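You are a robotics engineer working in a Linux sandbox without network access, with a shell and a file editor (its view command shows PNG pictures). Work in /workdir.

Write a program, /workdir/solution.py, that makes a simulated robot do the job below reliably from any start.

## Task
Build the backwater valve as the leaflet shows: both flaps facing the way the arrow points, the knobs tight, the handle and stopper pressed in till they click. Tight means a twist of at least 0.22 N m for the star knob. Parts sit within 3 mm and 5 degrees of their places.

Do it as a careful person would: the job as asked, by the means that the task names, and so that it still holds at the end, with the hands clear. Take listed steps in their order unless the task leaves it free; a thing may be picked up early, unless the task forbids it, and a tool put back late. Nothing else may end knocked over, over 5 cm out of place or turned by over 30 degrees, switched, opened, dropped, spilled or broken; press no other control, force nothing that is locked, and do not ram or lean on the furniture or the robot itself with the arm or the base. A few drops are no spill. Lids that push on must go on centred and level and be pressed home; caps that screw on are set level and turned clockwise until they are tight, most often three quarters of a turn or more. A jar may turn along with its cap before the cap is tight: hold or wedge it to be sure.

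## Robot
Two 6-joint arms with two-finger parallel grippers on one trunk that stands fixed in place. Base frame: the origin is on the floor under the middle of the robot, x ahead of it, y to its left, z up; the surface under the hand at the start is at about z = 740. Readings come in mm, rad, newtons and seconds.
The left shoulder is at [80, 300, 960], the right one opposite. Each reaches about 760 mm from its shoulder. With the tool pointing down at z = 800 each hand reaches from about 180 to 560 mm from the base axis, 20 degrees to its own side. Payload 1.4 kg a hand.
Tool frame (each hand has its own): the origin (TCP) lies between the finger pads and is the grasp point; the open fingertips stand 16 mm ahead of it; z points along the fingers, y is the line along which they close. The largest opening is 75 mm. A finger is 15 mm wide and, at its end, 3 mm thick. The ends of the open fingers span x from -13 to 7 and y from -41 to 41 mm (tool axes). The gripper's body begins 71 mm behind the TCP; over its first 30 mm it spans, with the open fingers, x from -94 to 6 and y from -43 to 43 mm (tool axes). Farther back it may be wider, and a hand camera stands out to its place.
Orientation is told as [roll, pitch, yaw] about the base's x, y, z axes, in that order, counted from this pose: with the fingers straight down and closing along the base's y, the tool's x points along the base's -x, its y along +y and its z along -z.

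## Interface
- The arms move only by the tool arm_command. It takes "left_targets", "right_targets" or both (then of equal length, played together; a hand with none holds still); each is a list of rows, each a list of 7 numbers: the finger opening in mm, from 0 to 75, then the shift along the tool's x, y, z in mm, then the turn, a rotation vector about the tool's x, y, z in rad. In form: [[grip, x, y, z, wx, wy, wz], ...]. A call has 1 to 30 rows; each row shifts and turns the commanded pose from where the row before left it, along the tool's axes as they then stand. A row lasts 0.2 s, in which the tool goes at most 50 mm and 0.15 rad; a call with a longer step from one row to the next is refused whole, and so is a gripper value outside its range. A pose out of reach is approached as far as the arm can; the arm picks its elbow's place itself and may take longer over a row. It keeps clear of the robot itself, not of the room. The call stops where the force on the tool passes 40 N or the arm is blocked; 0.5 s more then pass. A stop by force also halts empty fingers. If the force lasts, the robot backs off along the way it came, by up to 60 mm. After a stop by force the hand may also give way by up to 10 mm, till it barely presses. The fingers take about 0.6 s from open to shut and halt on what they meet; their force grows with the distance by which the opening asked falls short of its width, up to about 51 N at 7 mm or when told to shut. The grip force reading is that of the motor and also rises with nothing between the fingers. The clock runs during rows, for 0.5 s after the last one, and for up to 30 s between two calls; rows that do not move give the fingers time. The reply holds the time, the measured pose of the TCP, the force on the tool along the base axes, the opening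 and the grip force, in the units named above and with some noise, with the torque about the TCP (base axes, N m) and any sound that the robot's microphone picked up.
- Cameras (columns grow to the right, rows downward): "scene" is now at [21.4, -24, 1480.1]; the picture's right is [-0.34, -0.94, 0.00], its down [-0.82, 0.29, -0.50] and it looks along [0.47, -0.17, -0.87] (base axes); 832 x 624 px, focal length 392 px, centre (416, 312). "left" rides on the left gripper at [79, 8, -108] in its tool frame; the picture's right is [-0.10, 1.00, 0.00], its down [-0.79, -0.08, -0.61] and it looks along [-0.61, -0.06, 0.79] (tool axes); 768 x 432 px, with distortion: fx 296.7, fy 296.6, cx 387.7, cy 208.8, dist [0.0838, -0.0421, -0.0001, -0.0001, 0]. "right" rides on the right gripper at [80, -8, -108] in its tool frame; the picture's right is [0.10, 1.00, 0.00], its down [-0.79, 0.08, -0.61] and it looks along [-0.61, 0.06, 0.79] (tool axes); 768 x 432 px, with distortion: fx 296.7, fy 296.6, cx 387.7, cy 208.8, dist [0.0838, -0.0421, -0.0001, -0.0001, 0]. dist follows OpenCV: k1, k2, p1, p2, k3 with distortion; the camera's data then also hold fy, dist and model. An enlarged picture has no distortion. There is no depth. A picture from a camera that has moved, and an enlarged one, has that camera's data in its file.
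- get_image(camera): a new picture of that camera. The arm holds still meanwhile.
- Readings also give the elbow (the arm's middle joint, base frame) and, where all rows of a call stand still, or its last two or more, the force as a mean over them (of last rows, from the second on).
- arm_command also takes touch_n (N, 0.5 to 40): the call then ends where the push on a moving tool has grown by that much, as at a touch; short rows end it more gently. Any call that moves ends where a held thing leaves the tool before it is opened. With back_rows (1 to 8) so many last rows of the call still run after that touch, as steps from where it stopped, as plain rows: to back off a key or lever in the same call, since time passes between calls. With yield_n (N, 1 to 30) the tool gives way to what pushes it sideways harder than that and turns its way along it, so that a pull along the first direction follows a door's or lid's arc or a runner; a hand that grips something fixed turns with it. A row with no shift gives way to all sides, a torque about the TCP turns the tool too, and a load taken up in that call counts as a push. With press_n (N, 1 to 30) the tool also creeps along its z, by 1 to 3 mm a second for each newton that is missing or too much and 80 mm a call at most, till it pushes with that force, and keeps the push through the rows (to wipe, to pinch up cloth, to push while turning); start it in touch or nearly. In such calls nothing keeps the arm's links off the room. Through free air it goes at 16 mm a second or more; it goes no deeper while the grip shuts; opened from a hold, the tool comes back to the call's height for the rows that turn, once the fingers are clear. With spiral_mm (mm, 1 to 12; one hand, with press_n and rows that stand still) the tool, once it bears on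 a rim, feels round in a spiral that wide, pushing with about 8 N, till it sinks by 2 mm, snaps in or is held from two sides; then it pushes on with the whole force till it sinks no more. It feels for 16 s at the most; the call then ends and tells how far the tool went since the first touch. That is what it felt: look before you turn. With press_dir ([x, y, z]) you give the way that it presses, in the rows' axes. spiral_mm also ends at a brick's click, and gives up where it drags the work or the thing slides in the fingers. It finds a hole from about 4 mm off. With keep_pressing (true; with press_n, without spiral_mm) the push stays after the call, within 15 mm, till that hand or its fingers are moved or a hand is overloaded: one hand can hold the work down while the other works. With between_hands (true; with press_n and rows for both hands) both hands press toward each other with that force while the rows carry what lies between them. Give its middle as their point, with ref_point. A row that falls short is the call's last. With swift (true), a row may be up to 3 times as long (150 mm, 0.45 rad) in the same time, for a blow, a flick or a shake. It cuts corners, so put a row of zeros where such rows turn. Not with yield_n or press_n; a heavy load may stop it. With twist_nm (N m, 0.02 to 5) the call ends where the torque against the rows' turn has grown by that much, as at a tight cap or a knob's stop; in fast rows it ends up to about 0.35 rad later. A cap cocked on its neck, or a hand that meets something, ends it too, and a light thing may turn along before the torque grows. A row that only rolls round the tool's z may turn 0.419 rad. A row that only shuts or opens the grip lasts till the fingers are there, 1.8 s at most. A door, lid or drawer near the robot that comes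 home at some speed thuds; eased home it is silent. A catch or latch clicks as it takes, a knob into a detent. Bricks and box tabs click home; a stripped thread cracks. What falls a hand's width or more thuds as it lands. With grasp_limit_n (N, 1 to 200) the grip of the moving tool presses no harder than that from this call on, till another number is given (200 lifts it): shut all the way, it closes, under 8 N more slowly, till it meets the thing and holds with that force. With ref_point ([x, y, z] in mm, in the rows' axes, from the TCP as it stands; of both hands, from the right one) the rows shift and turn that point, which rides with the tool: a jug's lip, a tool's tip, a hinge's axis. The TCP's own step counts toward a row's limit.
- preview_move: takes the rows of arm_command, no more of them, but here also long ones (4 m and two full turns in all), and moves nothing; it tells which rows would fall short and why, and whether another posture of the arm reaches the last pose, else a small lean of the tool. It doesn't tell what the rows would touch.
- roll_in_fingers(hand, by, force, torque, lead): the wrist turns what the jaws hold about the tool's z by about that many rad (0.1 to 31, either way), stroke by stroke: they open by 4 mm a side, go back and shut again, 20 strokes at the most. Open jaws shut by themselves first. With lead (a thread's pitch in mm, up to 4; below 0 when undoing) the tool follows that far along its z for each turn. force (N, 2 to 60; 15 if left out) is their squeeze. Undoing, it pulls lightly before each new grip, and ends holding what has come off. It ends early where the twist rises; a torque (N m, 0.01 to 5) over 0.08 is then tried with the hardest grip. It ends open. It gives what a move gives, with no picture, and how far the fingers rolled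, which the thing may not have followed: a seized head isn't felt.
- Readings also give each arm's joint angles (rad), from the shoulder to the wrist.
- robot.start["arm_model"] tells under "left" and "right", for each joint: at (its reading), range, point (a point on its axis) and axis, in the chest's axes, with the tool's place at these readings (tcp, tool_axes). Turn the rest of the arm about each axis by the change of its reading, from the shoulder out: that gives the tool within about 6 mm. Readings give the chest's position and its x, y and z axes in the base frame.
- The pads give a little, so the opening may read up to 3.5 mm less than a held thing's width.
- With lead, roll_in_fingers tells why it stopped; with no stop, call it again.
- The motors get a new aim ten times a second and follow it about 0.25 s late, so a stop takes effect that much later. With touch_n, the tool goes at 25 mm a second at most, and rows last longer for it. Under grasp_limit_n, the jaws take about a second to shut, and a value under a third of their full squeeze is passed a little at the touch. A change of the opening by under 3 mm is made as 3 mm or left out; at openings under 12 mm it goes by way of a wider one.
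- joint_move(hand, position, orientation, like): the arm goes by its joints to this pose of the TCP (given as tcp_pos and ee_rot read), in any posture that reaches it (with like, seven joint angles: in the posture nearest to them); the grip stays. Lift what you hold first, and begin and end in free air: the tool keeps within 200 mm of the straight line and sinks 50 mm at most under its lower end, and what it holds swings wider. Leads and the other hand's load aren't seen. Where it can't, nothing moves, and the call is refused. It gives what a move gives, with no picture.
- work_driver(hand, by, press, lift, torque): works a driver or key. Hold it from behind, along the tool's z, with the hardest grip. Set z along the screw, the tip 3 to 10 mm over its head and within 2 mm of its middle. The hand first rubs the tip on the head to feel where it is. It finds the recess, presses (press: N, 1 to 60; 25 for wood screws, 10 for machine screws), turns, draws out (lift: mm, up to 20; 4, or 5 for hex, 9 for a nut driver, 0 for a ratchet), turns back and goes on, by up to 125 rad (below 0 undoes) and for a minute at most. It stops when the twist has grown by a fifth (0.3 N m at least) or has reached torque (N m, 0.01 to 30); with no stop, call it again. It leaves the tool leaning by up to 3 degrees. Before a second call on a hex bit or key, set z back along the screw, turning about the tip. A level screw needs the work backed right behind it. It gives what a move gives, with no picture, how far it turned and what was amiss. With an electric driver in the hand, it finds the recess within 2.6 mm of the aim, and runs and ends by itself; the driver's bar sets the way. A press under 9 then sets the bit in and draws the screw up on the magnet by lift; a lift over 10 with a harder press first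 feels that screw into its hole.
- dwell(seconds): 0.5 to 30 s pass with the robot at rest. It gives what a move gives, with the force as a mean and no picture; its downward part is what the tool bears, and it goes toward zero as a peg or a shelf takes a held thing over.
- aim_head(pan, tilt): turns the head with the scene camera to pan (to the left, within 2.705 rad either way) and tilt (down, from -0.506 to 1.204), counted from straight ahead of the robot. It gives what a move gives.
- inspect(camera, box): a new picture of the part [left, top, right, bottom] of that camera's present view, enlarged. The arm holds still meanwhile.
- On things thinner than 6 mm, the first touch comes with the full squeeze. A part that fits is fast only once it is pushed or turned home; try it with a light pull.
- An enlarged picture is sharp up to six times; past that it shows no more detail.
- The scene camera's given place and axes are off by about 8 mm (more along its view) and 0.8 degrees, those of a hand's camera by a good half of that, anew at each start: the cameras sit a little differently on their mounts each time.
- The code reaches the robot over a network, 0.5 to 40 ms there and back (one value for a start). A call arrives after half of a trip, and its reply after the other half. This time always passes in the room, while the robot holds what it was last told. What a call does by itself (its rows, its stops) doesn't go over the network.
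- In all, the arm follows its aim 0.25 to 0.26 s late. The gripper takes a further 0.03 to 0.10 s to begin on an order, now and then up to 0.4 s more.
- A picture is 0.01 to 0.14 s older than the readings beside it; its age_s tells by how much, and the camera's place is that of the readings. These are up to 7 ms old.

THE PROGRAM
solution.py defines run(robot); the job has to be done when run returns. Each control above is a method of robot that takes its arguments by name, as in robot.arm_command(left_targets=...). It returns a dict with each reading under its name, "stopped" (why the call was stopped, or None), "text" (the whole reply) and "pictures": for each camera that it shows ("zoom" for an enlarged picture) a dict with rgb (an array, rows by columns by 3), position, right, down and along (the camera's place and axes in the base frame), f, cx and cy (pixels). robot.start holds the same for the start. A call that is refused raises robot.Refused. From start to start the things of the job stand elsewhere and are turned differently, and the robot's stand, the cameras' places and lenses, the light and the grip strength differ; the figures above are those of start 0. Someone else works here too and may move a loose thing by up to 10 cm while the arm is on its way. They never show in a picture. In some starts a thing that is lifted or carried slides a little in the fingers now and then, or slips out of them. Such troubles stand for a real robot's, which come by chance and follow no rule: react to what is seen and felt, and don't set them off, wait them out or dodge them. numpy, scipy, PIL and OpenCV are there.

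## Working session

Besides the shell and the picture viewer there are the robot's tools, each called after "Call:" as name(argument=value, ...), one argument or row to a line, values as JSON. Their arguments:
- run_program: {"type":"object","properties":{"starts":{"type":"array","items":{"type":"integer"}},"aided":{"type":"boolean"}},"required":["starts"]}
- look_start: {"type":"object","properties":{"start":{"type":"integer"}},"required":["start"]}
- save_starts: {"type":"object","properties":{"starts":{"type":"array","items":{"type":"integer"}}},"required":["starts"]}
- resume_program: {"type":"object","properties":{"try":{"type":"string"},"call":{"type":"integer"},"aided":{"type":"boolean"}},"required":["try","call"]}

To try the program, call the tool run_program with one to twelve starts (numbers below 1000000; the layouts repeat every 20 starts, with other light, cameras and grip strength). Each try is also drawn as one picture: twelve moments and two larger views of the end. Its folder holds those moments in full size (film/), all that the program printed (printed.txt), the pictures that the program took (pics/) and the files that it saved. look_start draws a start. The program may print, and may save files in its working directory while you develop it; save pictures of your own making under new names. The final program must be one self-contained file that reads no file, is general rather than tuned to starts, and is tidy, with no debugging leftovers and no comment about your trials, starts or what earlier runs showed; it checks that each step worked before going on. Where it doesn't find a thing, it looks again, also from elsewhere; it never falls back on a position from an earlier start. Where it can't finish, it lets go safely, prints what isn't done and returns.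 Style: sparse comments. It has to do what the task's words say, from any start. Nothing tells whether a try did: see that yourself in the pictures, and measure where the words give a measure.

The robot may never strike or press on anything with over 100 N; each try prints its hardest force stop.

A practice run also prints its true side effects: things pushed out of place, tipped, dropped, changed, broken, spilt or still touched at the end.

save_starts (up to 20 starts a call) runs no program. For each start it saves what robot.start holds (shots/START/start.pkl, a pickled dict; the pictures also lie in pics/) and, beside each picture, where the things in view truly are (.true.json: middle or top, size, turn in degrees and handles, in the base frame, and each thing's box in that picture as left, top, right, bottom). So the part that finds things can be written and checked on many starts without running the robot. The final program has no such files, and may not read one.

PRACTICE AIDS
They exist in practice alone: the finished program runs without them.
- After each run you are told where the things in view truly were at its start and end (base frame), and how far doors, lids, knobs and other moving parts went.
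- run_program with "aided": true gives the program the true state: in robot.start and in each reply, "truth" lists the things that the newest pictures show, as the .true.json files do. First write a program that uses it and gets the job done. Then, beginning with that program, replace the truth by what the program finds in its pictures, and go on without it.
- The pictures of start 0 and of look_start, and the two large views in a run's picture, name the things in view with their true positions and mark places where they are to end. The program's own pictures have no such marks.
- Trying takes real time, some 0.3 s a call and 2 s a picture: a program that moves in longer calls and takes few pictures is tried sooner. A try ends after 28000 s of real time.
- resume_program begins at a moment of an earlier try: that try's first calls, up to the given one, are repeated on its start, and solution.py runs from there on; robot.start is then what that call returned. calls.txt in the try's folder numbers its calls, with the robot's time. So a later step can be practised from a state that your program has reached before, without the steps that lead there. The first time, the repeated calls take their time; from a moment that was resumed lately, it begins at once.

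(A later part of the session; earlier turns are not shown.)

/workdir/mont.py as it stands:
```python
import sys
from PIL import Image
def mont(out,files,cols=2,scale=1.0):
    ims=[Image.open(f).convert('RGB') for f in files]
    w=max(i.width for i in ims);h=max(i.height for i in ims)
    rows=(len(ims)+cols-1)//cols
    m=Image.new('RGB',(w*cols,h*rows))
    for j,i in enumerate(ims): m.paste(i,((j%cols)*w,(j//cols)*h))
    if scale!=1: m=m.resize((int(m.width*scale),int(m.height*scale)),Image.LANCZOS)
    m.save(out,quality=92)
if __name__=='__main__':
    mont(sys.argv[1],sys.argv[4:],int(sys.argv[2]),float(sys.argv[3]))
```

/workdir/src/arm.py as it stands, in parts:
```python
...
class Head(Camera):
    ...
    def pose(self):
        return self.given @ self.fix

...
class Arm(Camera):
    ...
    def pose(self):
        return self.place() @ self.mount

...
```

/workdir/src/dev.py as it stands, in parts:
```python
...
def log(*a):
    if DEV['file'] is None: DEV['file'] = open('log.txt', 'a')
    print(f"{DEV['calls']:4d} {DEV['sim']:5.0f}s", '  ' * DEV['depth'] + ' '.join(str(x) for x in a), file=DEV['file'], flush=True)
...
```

```bash
cd /workdir; tail -14 tmp/mon.txt; pkill -f "seq 1 200"; cat > tmp/lg.sh <<'E'
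#!/bin/bash
# lg.sh run from to [width]
awk -v a=$2 -v b=$3 '$1>=a && $1<=b' /workdir/runs/$1/log.txt | sed -E 's/ +/ /g; s/ Tq \[[^]]*\]//; s/stopped in row [0-9]+ \([a-z]+ hand\): //; s/; the commanded pose.*//; s/ -> None//' | cut -c1-${4:-170}
E
chmod +x tmp/lg.sh; grep -n "=== \|TROUBLE\|PLAN" runs/019_start0/log.txt | cut -c1-200 | head -20
```

```text
Mem:            3984         365        2375          13        1484        3619
08:52:34
  RSS %CPU CMD
25016  0.3 /process_api --firecracker-init --addr 0.0.0.0:2024 --max-ws-buffer-size 32768 --block-lo
 5076  0.0 bash /dev/fd/3
 3984  0.0 ps -eo rss,pcpu,cmd --sort=-rss
 3384  0.0 cut -c1-100
 3188  0.0 head -10
 2704  0.0 bash /dev/fd/3
 1048  0.0 line_io_tools/binary_backend --uid 1000 --gid 1000 --startup-timeout 60 --env {"AWS_CA_BU
    0  0.0 [kthreadd]
               total        used        free      shared  buff/cache   available
Mem:            3984         525        1943          13        1758        3458
170:  78   159s === CHECKPOINT survey real 155s cpu 34s pics 43
172:  78   159s === STEP steel gate
190:  79   159s   PLAN steel gate 5.4 cpu 2.0: (take left w44([-3,0,123] 30)) (pass <-345.9,38.5,86.3 y158 t70> right w6([0,-41,97] 60)) put <-45.0,0.0,-90.0 y-0 t0>
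210:  90   178s   PLAN steel gate 5.4 cpu 1.5: (pass <-345.9,38.5,86.3 y158 t70> right w6([0,-41,97] 60)) put <-45.0,0.0,-90.0 y-0 t0>
232: 107   219s   PLAN steel gate 1.5 cpu 0.0: put <-45.0,0.0,-90.0 y-0 t0>
380: 188   307s   TROUBLE in put : the steel gate does not go in
406: 194   326s   PLAN steel gate 1.7 cpu 0.0: put <-45.0,0.0,-90.0 y-0 t0>
466: 222   366s       TROUBLE in glide : the robot refused a call: row 1 steps farther than a row can; nothing moved
467: 222   366s     TROUBLE in line_up : the robot refused a call: row 1 steps farther than a row can; nothing moved
468: 222   366s   TROUBLE in put : the robot refused a call: row 1 steps farther than a row can; nothing moved
500: 233   392s   NO PLAN steel gate <2603439984.5,1354147019.1,-5096835134.6 y28 t0> pick 0 put 17
501: 233   392s   TROUBLE in put : no way found to bring the steel gate to its place
541: 246   409s   NO PLAN steel gate <2622572524.7,1277745344.8,-5106742850.3 y26 t0> pick 0 put 17
542: 246   409s   TROUBLE in put : no way found to bring the steel gate to its place
582: 259   426s   NO PLAN steel gate <2608767896.5,1312232851.4,-5105067807.3 y27 t0> pick 0 put 17
583: 259   426s   TROUBLE in put : no way found to bring the steel gate to its place
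623: 272   444s   NO PLAN steel gate <2615473835.3,1310300331.6,-5102132101.3 y27 t0> pick 0 put 17
624: 272   444s   TROUBLE in put : no way found to bring the steel gate to its place
649: 284   461s   NO PLAN steel gate <2627314389.2,1292386943.8,-5100617357.1 y26 t0> pick 0 put 41
```

```bash
cd /workdir; tmp/lg.sh 019_start0 94 150 200
```

```text
 94 190s R fingers 26 | at [ 189.8 -305.4 186.4] lag [ 0.8 -1. 2. ] open 26.4 F [0. 0. 0.] 
 96 200s R travel <-317.1,-63.7,205.4 y61 t155> | at [-316.2 -62.4 207.9] lag [ 1.3 -1. 2.6] open 26.4 F [-1. -1. 0.] 
 97 200s ~ spot GATE sup 0.74 n 306 moved [ 0.6 -5.3 6.8 -0.1 0.4 -0.1]
 97 200s spot right steel gate (5 5 5 0.02 0.02 0.02) -> <-335.4,30.6,71.7 y152 t65> 
 98 202s R glide <-329.3,-55.2,173.5 y61 t155> 60 touch_n=14 | at [-328.8 -55.5 176.8] lag [-0.3 -0.5 3.2] open 26.4 F [ 0. -1. -0.] 
 99 203s R settle <-329.3,-55.2,173.5 y61 t155> 1.20 -> 0.70 | at [-329.3 -54.6 173.2] lag [ 0.3 0. -0.2] open 26.4 F [ 0. -0. -2.] 
 100 203s ~ spot GATE sup 0.75 n 297 moved [ 1. -1.1 0.2 0. 0.1 0. ]
 100 203s spot right steel gate (5 5 5 0.02 0.02 0.02) -> <-339.6,31.3,65.3 y152 t66> 
 101 205s R glide <-337.9,-49.1,150.9 y61 t155> 25 touch_n=14 | at [-337.9 -49.7 151.3] lag [-0.6 -0. 0.4] open 26.4 F [-0. 0. 0.] 
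 101 205s R settle <-337.9,-49.1,150.9 y61 t155> 1.20 -> 0.63 | at [-337.9 -49.7 151.3] lag [-0.3 -0. 0.2] open 26.4 F [-0. 0. 0.] 
 102 206s R fingers 0 | at [-337.6 -48.7 150. ] lag [ 0.7 -0.3 -1.1] open 5.8 F [-1. -2. -1.] 
 102 206s clasp right steel gate w6([0,-41,97] 60) | at [-337.6 -48.7 150. ] lag [ 0.7 -0.3 -1.1] open 5.8 F [-1. -2. -1.] 
 103 207s L fingers 64.20 | at [-375.1 -85.3 127.1] lag [-1.1 0.2 -6.5] open 64.3 F [ 0. 1. -2.] 
 104 209s L glide <-409.9,-122.8,158.5 y130 t122> | at [-408.5 -121.5 159.3] lag [ 1.3 -1.4 0.9] open 64.6 F [-0. -0. 1.] 
 106 219s L travel [ 1.2 -0.3 1.7 1.2 0. 0. ] | at [-878.4 -319.4 196.8] lag [-1.3 0.4 1.5] open 64.6 F [ 0. -0. -1.] 
 107 219s ~ regard GATE sup 0.83 n 225 moved [-0.3 1.7 -1.4 0.8 1.8 1.1]
 107 219s ~ regard GATE sup 0.84 n 222 moved [-1.3 2.4 -1.7 1. 2.2 1.2]
 107 219s PLAN steel gate 1.5 cpu 0.0: put <-45.0,0.0,-90.0 y-0 t0>
 109 231s R travel <-45.7,-54.4,125.5 y-90 t122> | at [-47.1 -57.8 116.4] lag [-3. 1.3 -9.5] open 5.8 F [ 0. 0. -1.] 
 109 231s post_watcher right (<-45.0,0.0,22.0 y-0 t0> <-45.0,0.0,8.0 y-0 t0> <-45.0,0.0,-90.0 y-0 t0>) [..]
 111 240s L travel [-0.67 0.98 0.54 0.83 0.58 -1.34] 40 | at [-167.1 -7.7 139. ] lag [ 2.6 1.5 -1.4] open 64.6 F [ 1. -1. -0.] 
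 111 240s `post_watcher -> left 
 111 240s gauge right [..] left
 112 240s ~ regard GATE sup 0.75 n 187 moved [-1.3 -0.6 0.3 -0.1 3.4 1.5]
 112 240s ~ regard GATE sup 0.76 n 252 moved [-1.8 -0. 3.7 0.2 6.7 4.3]
 112 240s ~ set_by_valve BODY sup 0.92 n 171 moved [ 0.7 -1.1 1.1 0. -0.1 -0.2]
 113 240s ~ set_by_valve BODY sup 0.90 n 260 moved [ 0.4 0.2 0.5 -0.1 0. -0.1]
 113 240s ~ gauge GATE sup 0.77 n 468 moved [12.3 -0.3 -3.6 -0.2 1.1 -0.9]
 113 240s `gauge <-48.2,-10.3,2.9 y1 t9> lead [[-47.3, -71.6, 12.1], [-49.1, 51.0, -6.3], [-48.1, -4.3, 42.5]] true [469.0, -294.0, 957.0] y-90.0 t9 
 113 240s line_up right <-45.0,0.0,8.0 y-0 t0> [..] left
 114 242s R glide <-45.4,-61.6,112.6 y-92 t116> 40 | at [-47.4 -62.9 104.5] lag [-0.9 2. -8.4] open 5.8 F [ 0. -0. -1.] 
 117 245s R settle <-45.4,-61.6,112.6 y-92 t116> 1.00 [..] 3 -> 0.28 | at [-45.2 -61.4 113. ] lag [ 0.1 -0.1 0.2] open 5.8 F [-1. -0. -3.] 
 117 245s gauge right [..] left
 118 245s ~ regard GATE sup 0.74 n 192 moved [-2.9 -0.4 0.2 0.2 3. -0.6]
 118 245s ~ regard GATE sup 0.79 n 266 moved [-6.4 -0.1 2.9 -0. 10.2 3.5]
 118 245s ~ set_by_valve BODY sup 0.90 n 154 moved [ 0.8 -0.2 -0.4 0.2 -0.4 -0.1]
 119 245s ~ set_by_valve BODY sup 0.90 n 258 moved [ 0.1 0.1 -0. -0. 0. -0. ]
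 119 245s ~ gauge GATE sup 0.78 n 494 moved [ 4. -0.2 0.1 0.1 -3. 0. ]
 119 245s `gauge <-44.3,-0.2,8.2 y-0 t0> lead [[-44.8, -62.2, 8.7], [-43.8, 61.8, 7.7], [-44.2, 0.1, 48.2]] true [470.0, -298.0, 963.0] y-90.0 t0 
 120 246s R glide <-45.6,-62.0,113.2 y-90 t116> 40 | at [-45.9 -62.4 111.9] lag [-0.3 0.3 -1.3] open 5.8 F [ 1. -1. -1.] 
 121 247s R settle <-45.6,-62.0,113.2 y-90 t116> 1.00 [..] 3 -> 0.52 | at [-45.6 -62. 112.7] lag [ 0. -0. -0.2] open 5.8 F [-0. 0. -3.] 
 121 247s gauge right [..] left
 122 247s ~ regard GATE sup 0.76 n 192 moved [-2.9 -0.1 1. -0.1 2.3 0.1]
 122 247s ~ regard GATE sup 0.78 n 270 moved [-8.1 -0.2 5.5 -0.4 10. 4.2]
 122 247s ~ set_by_valve BODY sup 0.91 n 155 moved [ 0.6 -0.3 0.1 -0. -0.2 -0. ]
 123 247s ~ set_by_valve BODY sup 0.90 n 256 moved [-0.1 0.1 -0. 0. 0. -0.1]
 123 247s ~ gauge GATE sup 0.78 n 492 moved [ 3.3 0.3 -1. 0. -2.4 -0.1]
 123 247s `gauge <-45.9,-0.4,6.9 y0 t0> lead [[-45.7, -62.4, 7.0], [-46.0, 61.6, 6.8], [-45.8, -0.4, 46.9]] true [470.0, -296.0, 962.0] y-90.0 t0 
 124 249s R settle <-45.6,-61.7,113.6 y-90 t116> 0.60 [..] 8 -> 0.39 | at [-45.7 -61.5 114.1] lag [0.1 0.1 0.2] open 5.8 F [-0. 1. -3.] 
 125 251s STOPPED the force on the tool changed by as much as was asked
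 125 251s R glide <-45.6,-61.7,15.6 y-90 t116> 15 touch_n=12 -> the force on the tool changed by as much as was asked; the | at [-45.7 -63.4 96.5] lag [0. 0. 0.] open 5.8 F [ 0. 1. -1.] 
 125 251s gauge right [..] left
 126 251s ~ regard GATE sup 0.71 n 177 moved [-2.7 -0.1 0.8 -0.2 3.1 0.1]
 126 251s ~ regard GATE sup 0.78 n 263 moved [-6.8 -0.1 6. -0.2 8.2 4.2]
 126 251s ~ set_by_valve BODY sup 0.85 n 191 moved [-1.2 0.4 -0.6 0. 0.3 0.1]
 127 251s ~ set_by_valve BODY sup 0.89 n 269 moved [ 0. 0.3 -0.1 -0.2 0. -0. ]
 127 251s ~ gauge GATE sup 0.79 n 488 moved [ 2.8 -0.1 -0.3 0.3 -3.3 -0.1]
 127 251s `gauge <-45.2,-0.6,-8.5 y0 t0> lead [[-45.0, -62.6, -8.5], [-45.3, 61.4, -8.4], [-45.0, -0.6, 31.5]] true [469.0, -297.0, 947.0] y-90.0 t0 
 128 253s R glide <-45.3,-62.1,113.5 y-90 t116> 40 | at [-45.3 -66.6 106.4] lag [-4. -0. -7.4] open 5.8 F [-0. 1. -2.] 
 128 253s line_up right <-45.0,0.0,8.0 y-0 t0> [..] left
 129 254s R glide <-45.7,-61.4,113.6 y-90 t116> 40 | at [-45.8 -65.5 107.2] lag [-3.5 0. -6.7] open 5.8 F [-1. 0. -2.] 
 132 256s R settle <-45.7,-61.4,113.6 y-90 t116> 1.00 [..] 3 -> 0.38 | at [-45.7 -61.4 113.4] lag [-0. 0. -0.1] open 5.8 F [-0. -0. -3.] 
 132 256s gauge right [..] left
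 133 256s ~ regard GATE sup 0.75 n 190 moved [-2.4 -0. -0.3 -0.3 3.5 0.1]
 133 256s ~ regard GATE sup 0.77 n 265 moved [-6.6 0.2 4.4 -0.5 10.7 4.1]
 133 256s ~ set_by_valve BODY sup 0.91 n 155 moved [ 1.6 0.4 0.3 -0. -0.2 0. ]
 134 256s ~ set_by_valve BODY sup 0.89 n 258 moved [ 0. -0.2 -0.1 0.2 0. -0. ]
 134 256s ~ gauge GATE sup 0.79 n 489 moved [ 3.2 0.2 0.5 0.1 -3.6 -0.1]
 134 256s `gauge <-44.3,-0.8,7.2 y-0 t0> lead [[-44.5, -62.8, 7.2], [-44.1, 61.2, 7.2], [-44.4, -0.8, 47.2]] true [469.0, -298.0, 962.0] y-90.0 t0 
 135 258s R glide <-45.6,-61.6,114.1 y-90 t117> 40 | at [-45.6 -61.4 113.7] lag [ 0.2 0.1 -0.4] open 5.8 F [-0. 0. -2.] 
 135 258s R settle <-45.6,-61.6,114.1 y-90 t117> 1.00 [..] 3 -> 0.69 | at [-45.6 -61.4 113.7] lag [ 0.1 0. -0.2] open 5.8 F [-0. 0. -2.] 
 135 258s gauge right [..] left
 136 258s ~ regard GATE sup 0.73 n 191 moved [-2.5 -0.1 -0.3 -0.2 3.9 0.1]
 136 258s ~ regard GATE sup 0.77 n 269 moved [-7.3 0.1 4.6 -0.4 10.7 4.1]
 136 258s ~ set_by_valve BODY sup 0.91 n 154 moved [ 0.3 0.4 -0.2 -0. -0. -0. ]
 137 258s ~ set_by_valve BODY sup 0.91 n 258 moved [ 0. 0. -0. -0. -0. 0.]
 137 258s ~ gauge GATE sup 0.79 n 493 moved [ 2.8 0.1 0.7 0.2 -3.9 -0. ]
 137 258s `gauge <-44.2,0.4,7.7 y-0 t0> lead [[-44.3, -61.6, 7.6], [-44.2, 62.4, 7.7], [-44.4, 0.4, 47.7]] true [470.0, -297.0, 963.0] y-90.0 t0 
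 140 261s R settle <-45.6,-61.4,114.4 y-90 t117> 0.60 [..] 8 -> 0.50 | at [-45.6 -61.3 114.5] lag [ 0.1 -0. 0. ] open 5.8 F [-1. -0. -3.] 
 141 267s STOPPED the force on the tool changed by as much as was asked
 141 267s R glide <-45.6,-61.4,16.4 y-90 t117> 15 touch_n=12 -> the force on the tool changed by as much as was asked; the | at [-46. -63.2 32.4] lag [0. 0. 0.] open 5.8 F [ 3. 1. -3.] 
 141 267s gauge right [..] left
 142 267s ~ regard GATE sup 0.59 n 66 moved [-1.7 0. 0.9 -0.2 -0.5 -0.1]
 142 267s ~ regard GATE sup 0.44 n 102 moved [-5.4 0.3 -0.8 -1.6 -1.6 1.4]
 142 267s ~ set_by_valve BODY sup 0.77 n 532 moved [-0.5 -0.1 2.7 -0. 0.8 0.3]
 143 267s ~ set_by_valve BODY sup 0.87 n 444 moved [ 0.2 0. -0.1 -0.1 0. 0. ]
 143 267s ~ gauge GATE sup 0.83 n 284 moved [ 4.5 0.1 1.7 -0.5 0.4 0.2]
 144 267s ~ gauge GATE sup 0.52 n 182 moved [ 0.5 -0. 0.4 0.3 -0.2 0.3]
 144 267s `gauge <-45.5,-3.4,-76.2 y0 t0> lead [[-45.5, -65.3, -75.8], [-45.6, 58.6, -76.7], [-45.5, -3.1, -36.2]] true [470.0, -297.0, 880.0] y-90.0 t1 
 145 270s R glide <-46.1,-62.7,113.7 y-90 t118> 40 | at [-45.9 -68.3 106.2] lag [-5.1 -0.3 -7.9] open 5.8 F [ 1. 0. -2.] 
 145 270s line_up right <-45.0,0.0,8.0 y-0 t0> [..] left
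 146 271s R glide <-45.6,-60.1,113.3 y-90 t117> 40 | at [-45.4 -66.4 105.3] lag [-5.6 -0.3 -8.5] open 5.8 F [-1. 1. -2.] 
 147 272s R settle <-45.6,-60.1,113.3 y-90 t117> 1.00 [..] 3 -> 0.77 | at [-45.4 -60.8 113.7] lag [-0.3 -0.1 0.2] open 5.8 F [ 0. -0. -1.] 
 147 272s gauge right [..] left
 148 272s ~ regard GATE sup 0.74 n 156 moved [-2.1 -0.1 0. -0.3 3.2 0.2]
 148 272s ~ regard GATE sup 0.80 n 260 moved [-6.3 0.1 3.4 -0.5 9.5 4.1]
 148 272s ~ set_by_valve BODY sup 0.89 n 155 moved [ 0.8 -1.1 -1.4 -0. -0.3 -0.1]
 149 272s ~ set_by_valve BODY sup 0.90 n 256 moved [-0. 0. 0. 0. -0. -0.]
 149 272s ~ gauge GATE sup 0.79 n 498 moved [ 4.8 -0.2 0.3 0.2 -2.7 -0.2]
 149 272s `gauge <-45.8,-0.2,8.9 y0 t1> lead [[-45.6, -62.2, 9.8], [-46.1, 61.8, 8.1], [-45.9, 0.4, 48.9]] true [470.0, -296.0, 964.0] y-90.0 t1 
 150 274s R glide <-45.6,-62.0,113.7 y-90 t117> 40 | at [-45.8 -61.8 113.3] lag [ 0.2 0.3 -0.3] open 5.8 F [ 1. -0. -2.] 
 150 274s R settle <-45.6,-62.0,113.7 y-90 t117> 1.00 [..] 3 -> 0.62 | at [-45.8 -61.8 113.3] lag [ 0.1 0.1 -0.2] open 5.8 F [ 1. -0. -2.] 
 150 274s gauge right [..] left
```

```bash
cd /workdir; cat > tmp/ins.sh <<'E'
#!/bin/bash
# insertion attempts: last gauge before each descent, the descent, and the gauge after
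for r in "$@"; do echo "## $r"; sed -E 's/ +/ /g; s/ Tq \[[^]]*\]//; s/stopped in row [0-9]+ \([a-z]+ hand\): //; s/the force on the tool changed.*\|/STOP |/; s/ -> None//; s/ lead \[\[.*\]\]//' /workdir/runs/$r/log.txt | awk '/=== STEP|TROUBLE/{print} /`gauge/{g=$0; if(want){print "      after " $0; want=0}} / 15 touch_n/{print "  " g; print "    " $0; want=1}' | cut -c1-170; done
E
chmod +x tmp/ins.sh; tmp/ins.sh 019_start1 019_start4 | head -90
```

```text
## 019_start1
 62 120s === STEP steel gate
   111 217s `gauge <-43.8,4.9,8.4 y-2 t0> true [574.0, -48.0, 964.0] y-92.0 t1 
     121 234s R glide <-45.0,-60.1,10.9 y-90 t142> 15 touch_n=12 | at [-44.9 -58.6 13.9] lag [ 1.4 -0.1 3.1] open 5.8 F [-1. -0. -2.] 
      after  123 234s `gauge <-44.3,1.5,-98.0 y-0 t0> true [571.0, -47.0, 858.0] y-90.0 t1 
 128 249s === STEP black gate
   179 347s `gauge <25.7,-0.6,9.0 y0 t0> true [570.0, -121.0, 963.0] y-94.0 t1 
     187 357s R glide <26.1,-53.6,7.8 y-94 t142> 15 touch_n=12 -> STOP | at [ 27. -53.3 92.4] lag [0. 0. 0.] open 5.4 F [-3. -0. 0.] 
      after  189 357s `gauge <24.1,2.4,-13.5 y0 t2> true [570.0, -120.0, 940.0] y-95.0 t1 
   199 364s `gauge <25.4,0.9,7.6 y0 t0> true [570.0, -122.0, 961.0] y-95.0 t1 
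     208 375s R glide <26.0,-53.8,7.6 y-94 t143> 15 touch_n=12 -> STOP | at [ 27. -52.7 93.3] lag [0. 0. 0.] open 5.4 F [-0. 2. 2.] 
      after  210 375s `gauge <24.8,2.7,-12.5 y0 t2> true [571.0, -121.0, 941.0] y-95.0 t0 
   223 383s `gauge <24.3,-0.3,8.2 y0 t0> true [569.0, -120.0, 962.0] y-95.0 t1 
     227 389s R glide <26.0,-53.5,7.9 y-94 t143> 15 touch_n=12 -> STOP | at [ 26.1 -52.4 95. ] lag [0. 0. 0.] open 5.4 F [-0. -0. 1.] 
      after  229 389s `gauge <23.8,1.3,-14.0 y0 t1> true [571.0, -120.0, 941.0] y-95.0 t1 
   245 403s `gauge <48.6,158.8,-28.9 y0 t29> true [718.0, -151.0, 925.0] y-98.0 t12 
     247 416s R glide <26.6,-58.3,-7.1 y-97 t131> 15 touch_n=12 | at [300.3 274.2 31.5] lag [-79.7 151.1 -52.7] open 5.4 F [ 2. -0. 0.] 
      after  249 416s `gauge <332.6,475.3,8.5 y5 t63> true [797.0, -291.0, 900.0] y-101.0 t27 
 251 425s TROUBLE in put : the black gate does not go in
 265 463s TROUBLE in put : no way found to bring the black gate to its place
 278 482s TROUBLE in put : no way found to bring the black gate to its place
 291 502s TROUBLE in put : no way found to bring the black gate to its place
 304 524s TROUBLE in put : no way found to bring the black gate to its place
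 317 546s TROUBLE in put : no way found to bring the black gate to its place
## 019_start4
 82 155s === STEP steel gate
   108 196s `gauge <-44.9,0.8,8.3 y0 t0> true [401.0, 405.0, 964.0] y-45.0 t0 
     116 213s L glide <-46.6,0.1,3.2 y-0 t172> 15 touch_n=12 | at [-47. -0.7 6.5] lag [-0.9 -0.3 3.2] open 43.3 F [ 0. 0. -2.] 
      after  118 213s `gauge <-45.6,-2.2,-128.8 y1 t1> true [402.0, 405.0, 827.0] y-45.0 t0 
 124 231s === STEP black gate
   167 320s `gauge <25.0,-0.1,10.2 y0 t0> true [452.0, 354.0, 965.0] y-48.0 t0 
     176 331s R glide <24.6,-71.0,4.8 y-92 t102> 15 touch_n=12 -> STOP | at [ 24.1 -68.9 80.1] lag [0. 0. 0.] open 5.3 F [-4. -4. 3.] 
      after  178 331s `gauge <21.2,1.0,-14.5 y-0 t1> true [450.0, 357.0, 941.0] y-48.0 t0 
   195 343s `gauge <23.3,-1.2,6.6 y0 t0> true [450.0, 355.0, 961.0] y-48.0 t1 
     200 351s R glide <24.3,-66.8,2.7 y-91 t100> 15 touch_n=12 -> STOP | at [ 23.8 -67.4 74.8] lag [0. 0. 0.] open 5.3 F [-3. -3. 2.] 
      after  202 351s `gauge <24.7,1.1,-15.3 y-1 t1> true [451.0, 354.0, 940.0] y-49.0 t1 
   217 361s `gauge <22.5,-0.0,7.7 y0 t0> true [450.0, 356.0, 962.0] y-48.0 t1 
     221 367s R glide <24.3,-67.0,2.1 y-91 t100> 15 touch_n=12 -> STOP | at [ 24.7 -67.7 75.1] lag [0. 0. 0.] open 5.3 F [-3. -2. 2.] 
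      after  223 367s `gauge <26.7,1.2,-15.0 y-1 t2> true [453.0, 353.0, 940.0] y-49.0 t1 
   231 372s `gauge <24.7,0.0,10.7 y0 t0> true [452.0, 354.0, 965.0] y-49.0 t0 
     240 384s R glide <24.4,-67.0,2.0 y-91 t100> 15 touch_n=12 -> STOP | at [ 24.2 -65.4 77. ] lag [0. 0. 0.] open 5.3 F [-2. -2. 1.] 
      after  242 384s `gauge <22.6,0.7,-13.9 y-1 t0> true [450.0, 356.0, 941.0] y-49.0 t1 
 243 386s TROUBLE in put : the black gate does not go in
 262 437s TROUBLE in clasp : the black gate was not gripped
 262 437s TROUBLE in hand_over : the black gate was not gripped
 262 437s TROUBLE in put : the black gate was not gripped
 264 441s TROUBLE in travel : the left arm was stopped on its way: the force on the tool passed its limit at 40 N (the readings are from after the stop); the commanded po
 264 441s TROUBLE in clear_off : the left arm was stopped on its way: the force on the tool passed its limit at 40 N (the readings are from after the stop); the commanded
 271 455s TROUBLE in travel : the left arm was stopped on its way: the force on the tool passed its limit at 40 N (the readings are from after the stop); the commanded po
 271 455s TROUBLE in clear_off : the left arm was stopped on its way: the force on the tool passed its limit at 40 N (the readings are from after the stop); the commanded
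 287 489s TROUBLE in clasp : the black gate was not gripped
 287 489s TROUBLE in hand_over : the black gate was not gripped
 287 489s TROUBLE in put : the black gate was not gripped
 289 492s TROUBLE in travel : the left arm was stopped on its way: the force on the tool passed its limit at 40 N (the readings are from after the stop); the commanded po
 289 492s TROUBLE in clear_off : the left arm was stopped on its way: the force on the tool passed its limit at 40 N (the readings are from after the stop); the commanded
 290 493s TROUBLE in travel : the right arm was stopped on its way: the force on the tool passed its limit at 40 N (the readings are from after the stop); the commanded p
 290 493s TROUBLE in clear_off : the right arm was stopped on its way: the force on the tool passed its limit at 40 N (the readings are from after the stop); the commande
 310 536s TROUBLE in clasp : the black gate was not gripped
 310 536s TROUBLE in hand_over : the black gate was not gripped
 310 536s TROUBLE in put : the black gate was not gripped
 312 539s TROUBLE in travel : the left arm was stopped on its way: the force on the tool passed its limit at 40 N (the readings are from after the stop); the commanded po
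 312 539s TROUBLE in clear_off : the left arm was stopped on its way: the force on the tool passed its limit at 40 N (the readings are from after the stop); the commanded
 315 548s TROUBLE in travel : the left arm was stopped on its way: the force on the tool passed its limit at 40 N (the readings are from after the stop); the commanded po
 315 548s TROUBLE in clear_off : the left arm was stopped on its way: the force on the tool passed its limit at 40 N (the readings are from after the stop); the commanded
 335 585s TROUBLE in clasp : the black gate was not gripped
 335 585s TROUBLE in hand_over : the black gate was not gripped
 335 585s TROUBLE in put : the black gate was not gripped
 337 588s TROUBLE in travel : the left arm was stopped on its way: the force on the tool passed its limit at 40 N (the readings are from after the stop); the commanded po
 337 588s TROUBLE in clear_off : the left arm was stopped on its way: the force on the tool passed its limit at 40 N (the readings are from after the stop); the commanded
 359 635s TROUBLE in clasp : the black gate was not gripped
 359 635s TROUBLE in hand_over : the black gate was not gripped
 359 635s TROUBLE in put : the black gate was not gripped
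 361 638s TROUBLE in travel : the left arm was stopped on its way: the force on the tool passed its limit at 40 N (the readings are from after the stop); the commanded po
 361 638s TROUBLE in clear_off : the left arm was stopped on its way: the force on the tool passed its limit at 40 N (the readings are from after the stop); the commanded
 362 639s TROUBLE in travel : the right arm was stopped on its way: the force on the tool passed its limit at 40 N (the readings are from after the stop); the commanded p
 362 639s TROUBLE in clear_off : the right arm was stopped on its way: the force on the tool passed its limit at 40 N (the readings are from after the stop); the commande
 367 659s TROUBLE in travel : the black gate slipped out of the fingers
 367 659s TROUBLE in hand_over : the black gate slipped out of the fingers
```

```bash
cd /workdir; tmp/lg.sh 019_start1 160 180 150; ls runs/019_start1/o01[67]*; python3 mont.py tmp/a.jpg 2 1 runs/019_start1/o0178_regard* runs/019_start1/o0179_gauge* runs/019_start4/o0166_regard* runs/019_start4/o0167_gauge*
```

```text
 162 329s R travel <26.2,-57.3,134.4 y-94 t146> | at [ 25.9 -60.3 135.9] lag [-3.1 0.2 1.5] open 5.4 F [-1. -0. -1.] 
 162 329s post_watcher right (<25.0,0.0,22.0 y0 t0> <25.0,0.0,8.0 y0 t0> <25.0,0.0,-100.5 y0 t0>) [..]
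 164 339s L travel [-0.32 0.8 0.99 0.44 0.72 0.69] 40 | at [-112.9 42.7 104.4] lag [0.7 2.5 3.9] open 64.3 F [-2. 1. -1.] 
 164 339s `post_watcher -> left cpu 2.4
 164 339s gauge right [..] left
 165 339s ~ regard GATE sup 0.86 n 191 moved [ 2.3 -0.3 -0.7 -0. -1.4 -0.3]
 165 339s ~ regard GATE sup 0.86 n 193 moved [ 7.6 -0.5 -3.7 0.1 4.1 -0.3]
 165 339s ~ set_by_valve BODY sup 0.88 n 225 moved [ 0.6 -1.4 0.2 0.1 0.1 -0.1]
 166 339s ~ set_by_valve BODY sup 0.83 n 186 moved [ 0.9 0.4 -0.1 0. 0. -0.1]
 166 339s ~ gauge GATE sup 0.61 n 229 moved [-6.4 -1.2 5.4 0.3 4.2 -0.1]
 166 339s `gauge <24.3,-13.8,24.8 y-0 t3> lead [[24.0, -75.7, 28.2], [24.6, 48.1, 21.4], [24.6, -11.6, 64.7]] true [559.0, -121.0, 978.0] y-95.0 t4 
 166 339s line_up right <25.0,0.0,8.0 y0 t0> [..] left
 167 340s R glide <26.1,-53.7,116.3 y-94 t143> 40 | at [ 25.7 -56.9 115.3] lag [-3.2 0.4 -1. ] open 5.4 F [3. 1. 0.] 
 170 343s R settle <26.1,-53.7,116.3 y-94 t143> 1.00 [..] 3 -> 1.95 | at [ 26.5 -52.9 117.8] lag [ 0.5 -0.2 0.7] open 5.4 F [-1. -0. -1.] 
 170 343s gauge right [..] left
 171 343s ~ regard GATE sup 0.82 n 199 moved [ 3.4 -0.1 -2.2 0.2 -0.4 0.2]
 171 343s ~ regard GATE sup 0.85 n 183 moved [ 9.2 -0.3 2.5 0.2 -0.2 0.2]
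 171 343s ~ set_by_valve BODY sup 0.88 n 231 moved [-0.6 -0.4 0.3 0.3 -0. 0.1]
 172 343s ~ set_by_valve BODY sup 0.85 n 162 moved [-0.3 -0.1 -0. -0. -0.1 -0. ]
 172 343s ~ gauge GATE sup 0.60 n 236 moved [-3.7 -2.1 2.3 0.3 0.8 0. ]
 172 343s `gauge <27.0,1.1,9.2 y-0 t0> lead [[26.8, -60.9, 9.3], [27.2, 63.1, 9.1], [27.1, 1.1, 49.2]] true [571.0, -123.0, 963.0] y-95.0 t1 
 173 345s R glide <26.2,-53.4,116.2 y-94 t143> 40 | at [ 26.3 -52.8 116.3] lag [ 0.6 -0.2 0.1] open 5.4 F [ 2. 0. -1.] 
 173 345s R settle <26.2,-53.4,116.2 y-94 t143> 1.00 [..] 3 -> 0.60 | at [ 26.3 -52.8 116.3] lag [ 0.3 -0.1 0.1] open 5.4 F [ 2. 0. -1.] 
 173 345s gauge right [..] left
 174 345s ~ regard GATE sup 0.81 n 198 moved [ 3.3 -0.2 -0.2 0.5 0.4 0.2]
 174 345s ~ regard GATE sup 0.84 n 201 moved [ 9.4 -0.2 -4.7 0.6 5.5 0.3]
 174 345s ~ set_by_valve BODY sup 0.88 n 235 moved [-0.4 -0.3 0.4 0.4 -0. 0.5]
 175 345s ~ set_by_valve BODY sup 0.87 n 165 moved [-0.2 0.2 0.1 -0.1 -0. -0. ]
 175 345s ~ gauge GATE sup 0.59 n 234 moved [-3.3 -0.9 0.3 0.2 -0.9 -0.1]
 175 345s `gauge <26.0,1.6,8.1 y-0 t0> lead [[25.7, -60.4, 7.8], [26.4, 63.6, 8.5], [26.1, 1.3, 48.1]] true [571.0, -123.0, 962.0] y-95.0 t1 
 176 346s R glide <25.8,-53.6,116.0 y-93 t143> 40 | at [ 26.8 -52.8 116.8] lag [ 0.8 -0.9 0.8] open 5.4 F [-1. -1. -2.] 
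 177 347s R settle <25.8,-53.6,116.0 y-93 t143> 1.00 [..] 3 -> 0.93 | at [ 25.6 -53.9 117.2] lag [-0.1 0.1 0.6] open 5.4 F [ 0. -1. -1.] 
 177 347s gauge right [..] left
 178 347s ~ regard GATE sup 0.82 n 193 moved [ 3.8 0.1 -2.8 -0.3 -1.3 0.4]
 178 347s ~ regard GATE sup 0.86 n 171 moved [ 9. 0.2 1.2 -0.3 -1.1 0.4]
 178 347s ~ set_by_valve BODY sup 0.87 n 233 moved [-0.4 -1.3 -0.5 0.3 0. 0.2]
 179 347s ~ set_by_valve BODY sup 0.86 n 164 moved [-0. 0.1 0.1 -0. -0. -0. ]
 179 347s ~ gauge GATE sup 0.61 n 238 moved [-3.7 -2.1 2.7 0.3 1.8 -0.1]
 179 347s `gauge <25.7,-0.6,9.0 y0 t0> lead [[26.0, -62.6, 9.4], [25.3, 61.4, 8.6], [25.5, -0.3, 49.0]] true [570.0, -121.0, 963.0] y-94.0 t1 
runs/019_start1/o0165_regard_GATE.jpg
runs/019_start1/o0165_set_by_valve_BODY.jpg
runs/019_start1/o0166_gauge_GATE.jpg
runs/019_start1/o0166_set_by_valve_BODY.jpg
runs/019_start1/o0171_regard_GATE.jpg
runs/019_start1/o0171_set_by_valve_BODY.jpg
runs/019_start1/o0172_gauge_GATE.jpg
runs/019_start1/o0172_set_by_valve_BODY.jpg
runs/019_start1/o0174_regard_GATE.jpg
runs/019_start1/o0174_set_by_valve_BODY.jpg
runs/019_start1/o0175_gauge_GATE.jpg
runs/019_start1/o0175_set_by_valve_BODY.jpg
runs/019_start1/o0178_regard_GATE.jpg
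runs/019_start1/o0178_set_by_valve_BODY.jpg
runs/019_start1/o0179_gauge_GATE.jpg
runs/019_start1/o0179_set_by_valve_BODY.jpg
```

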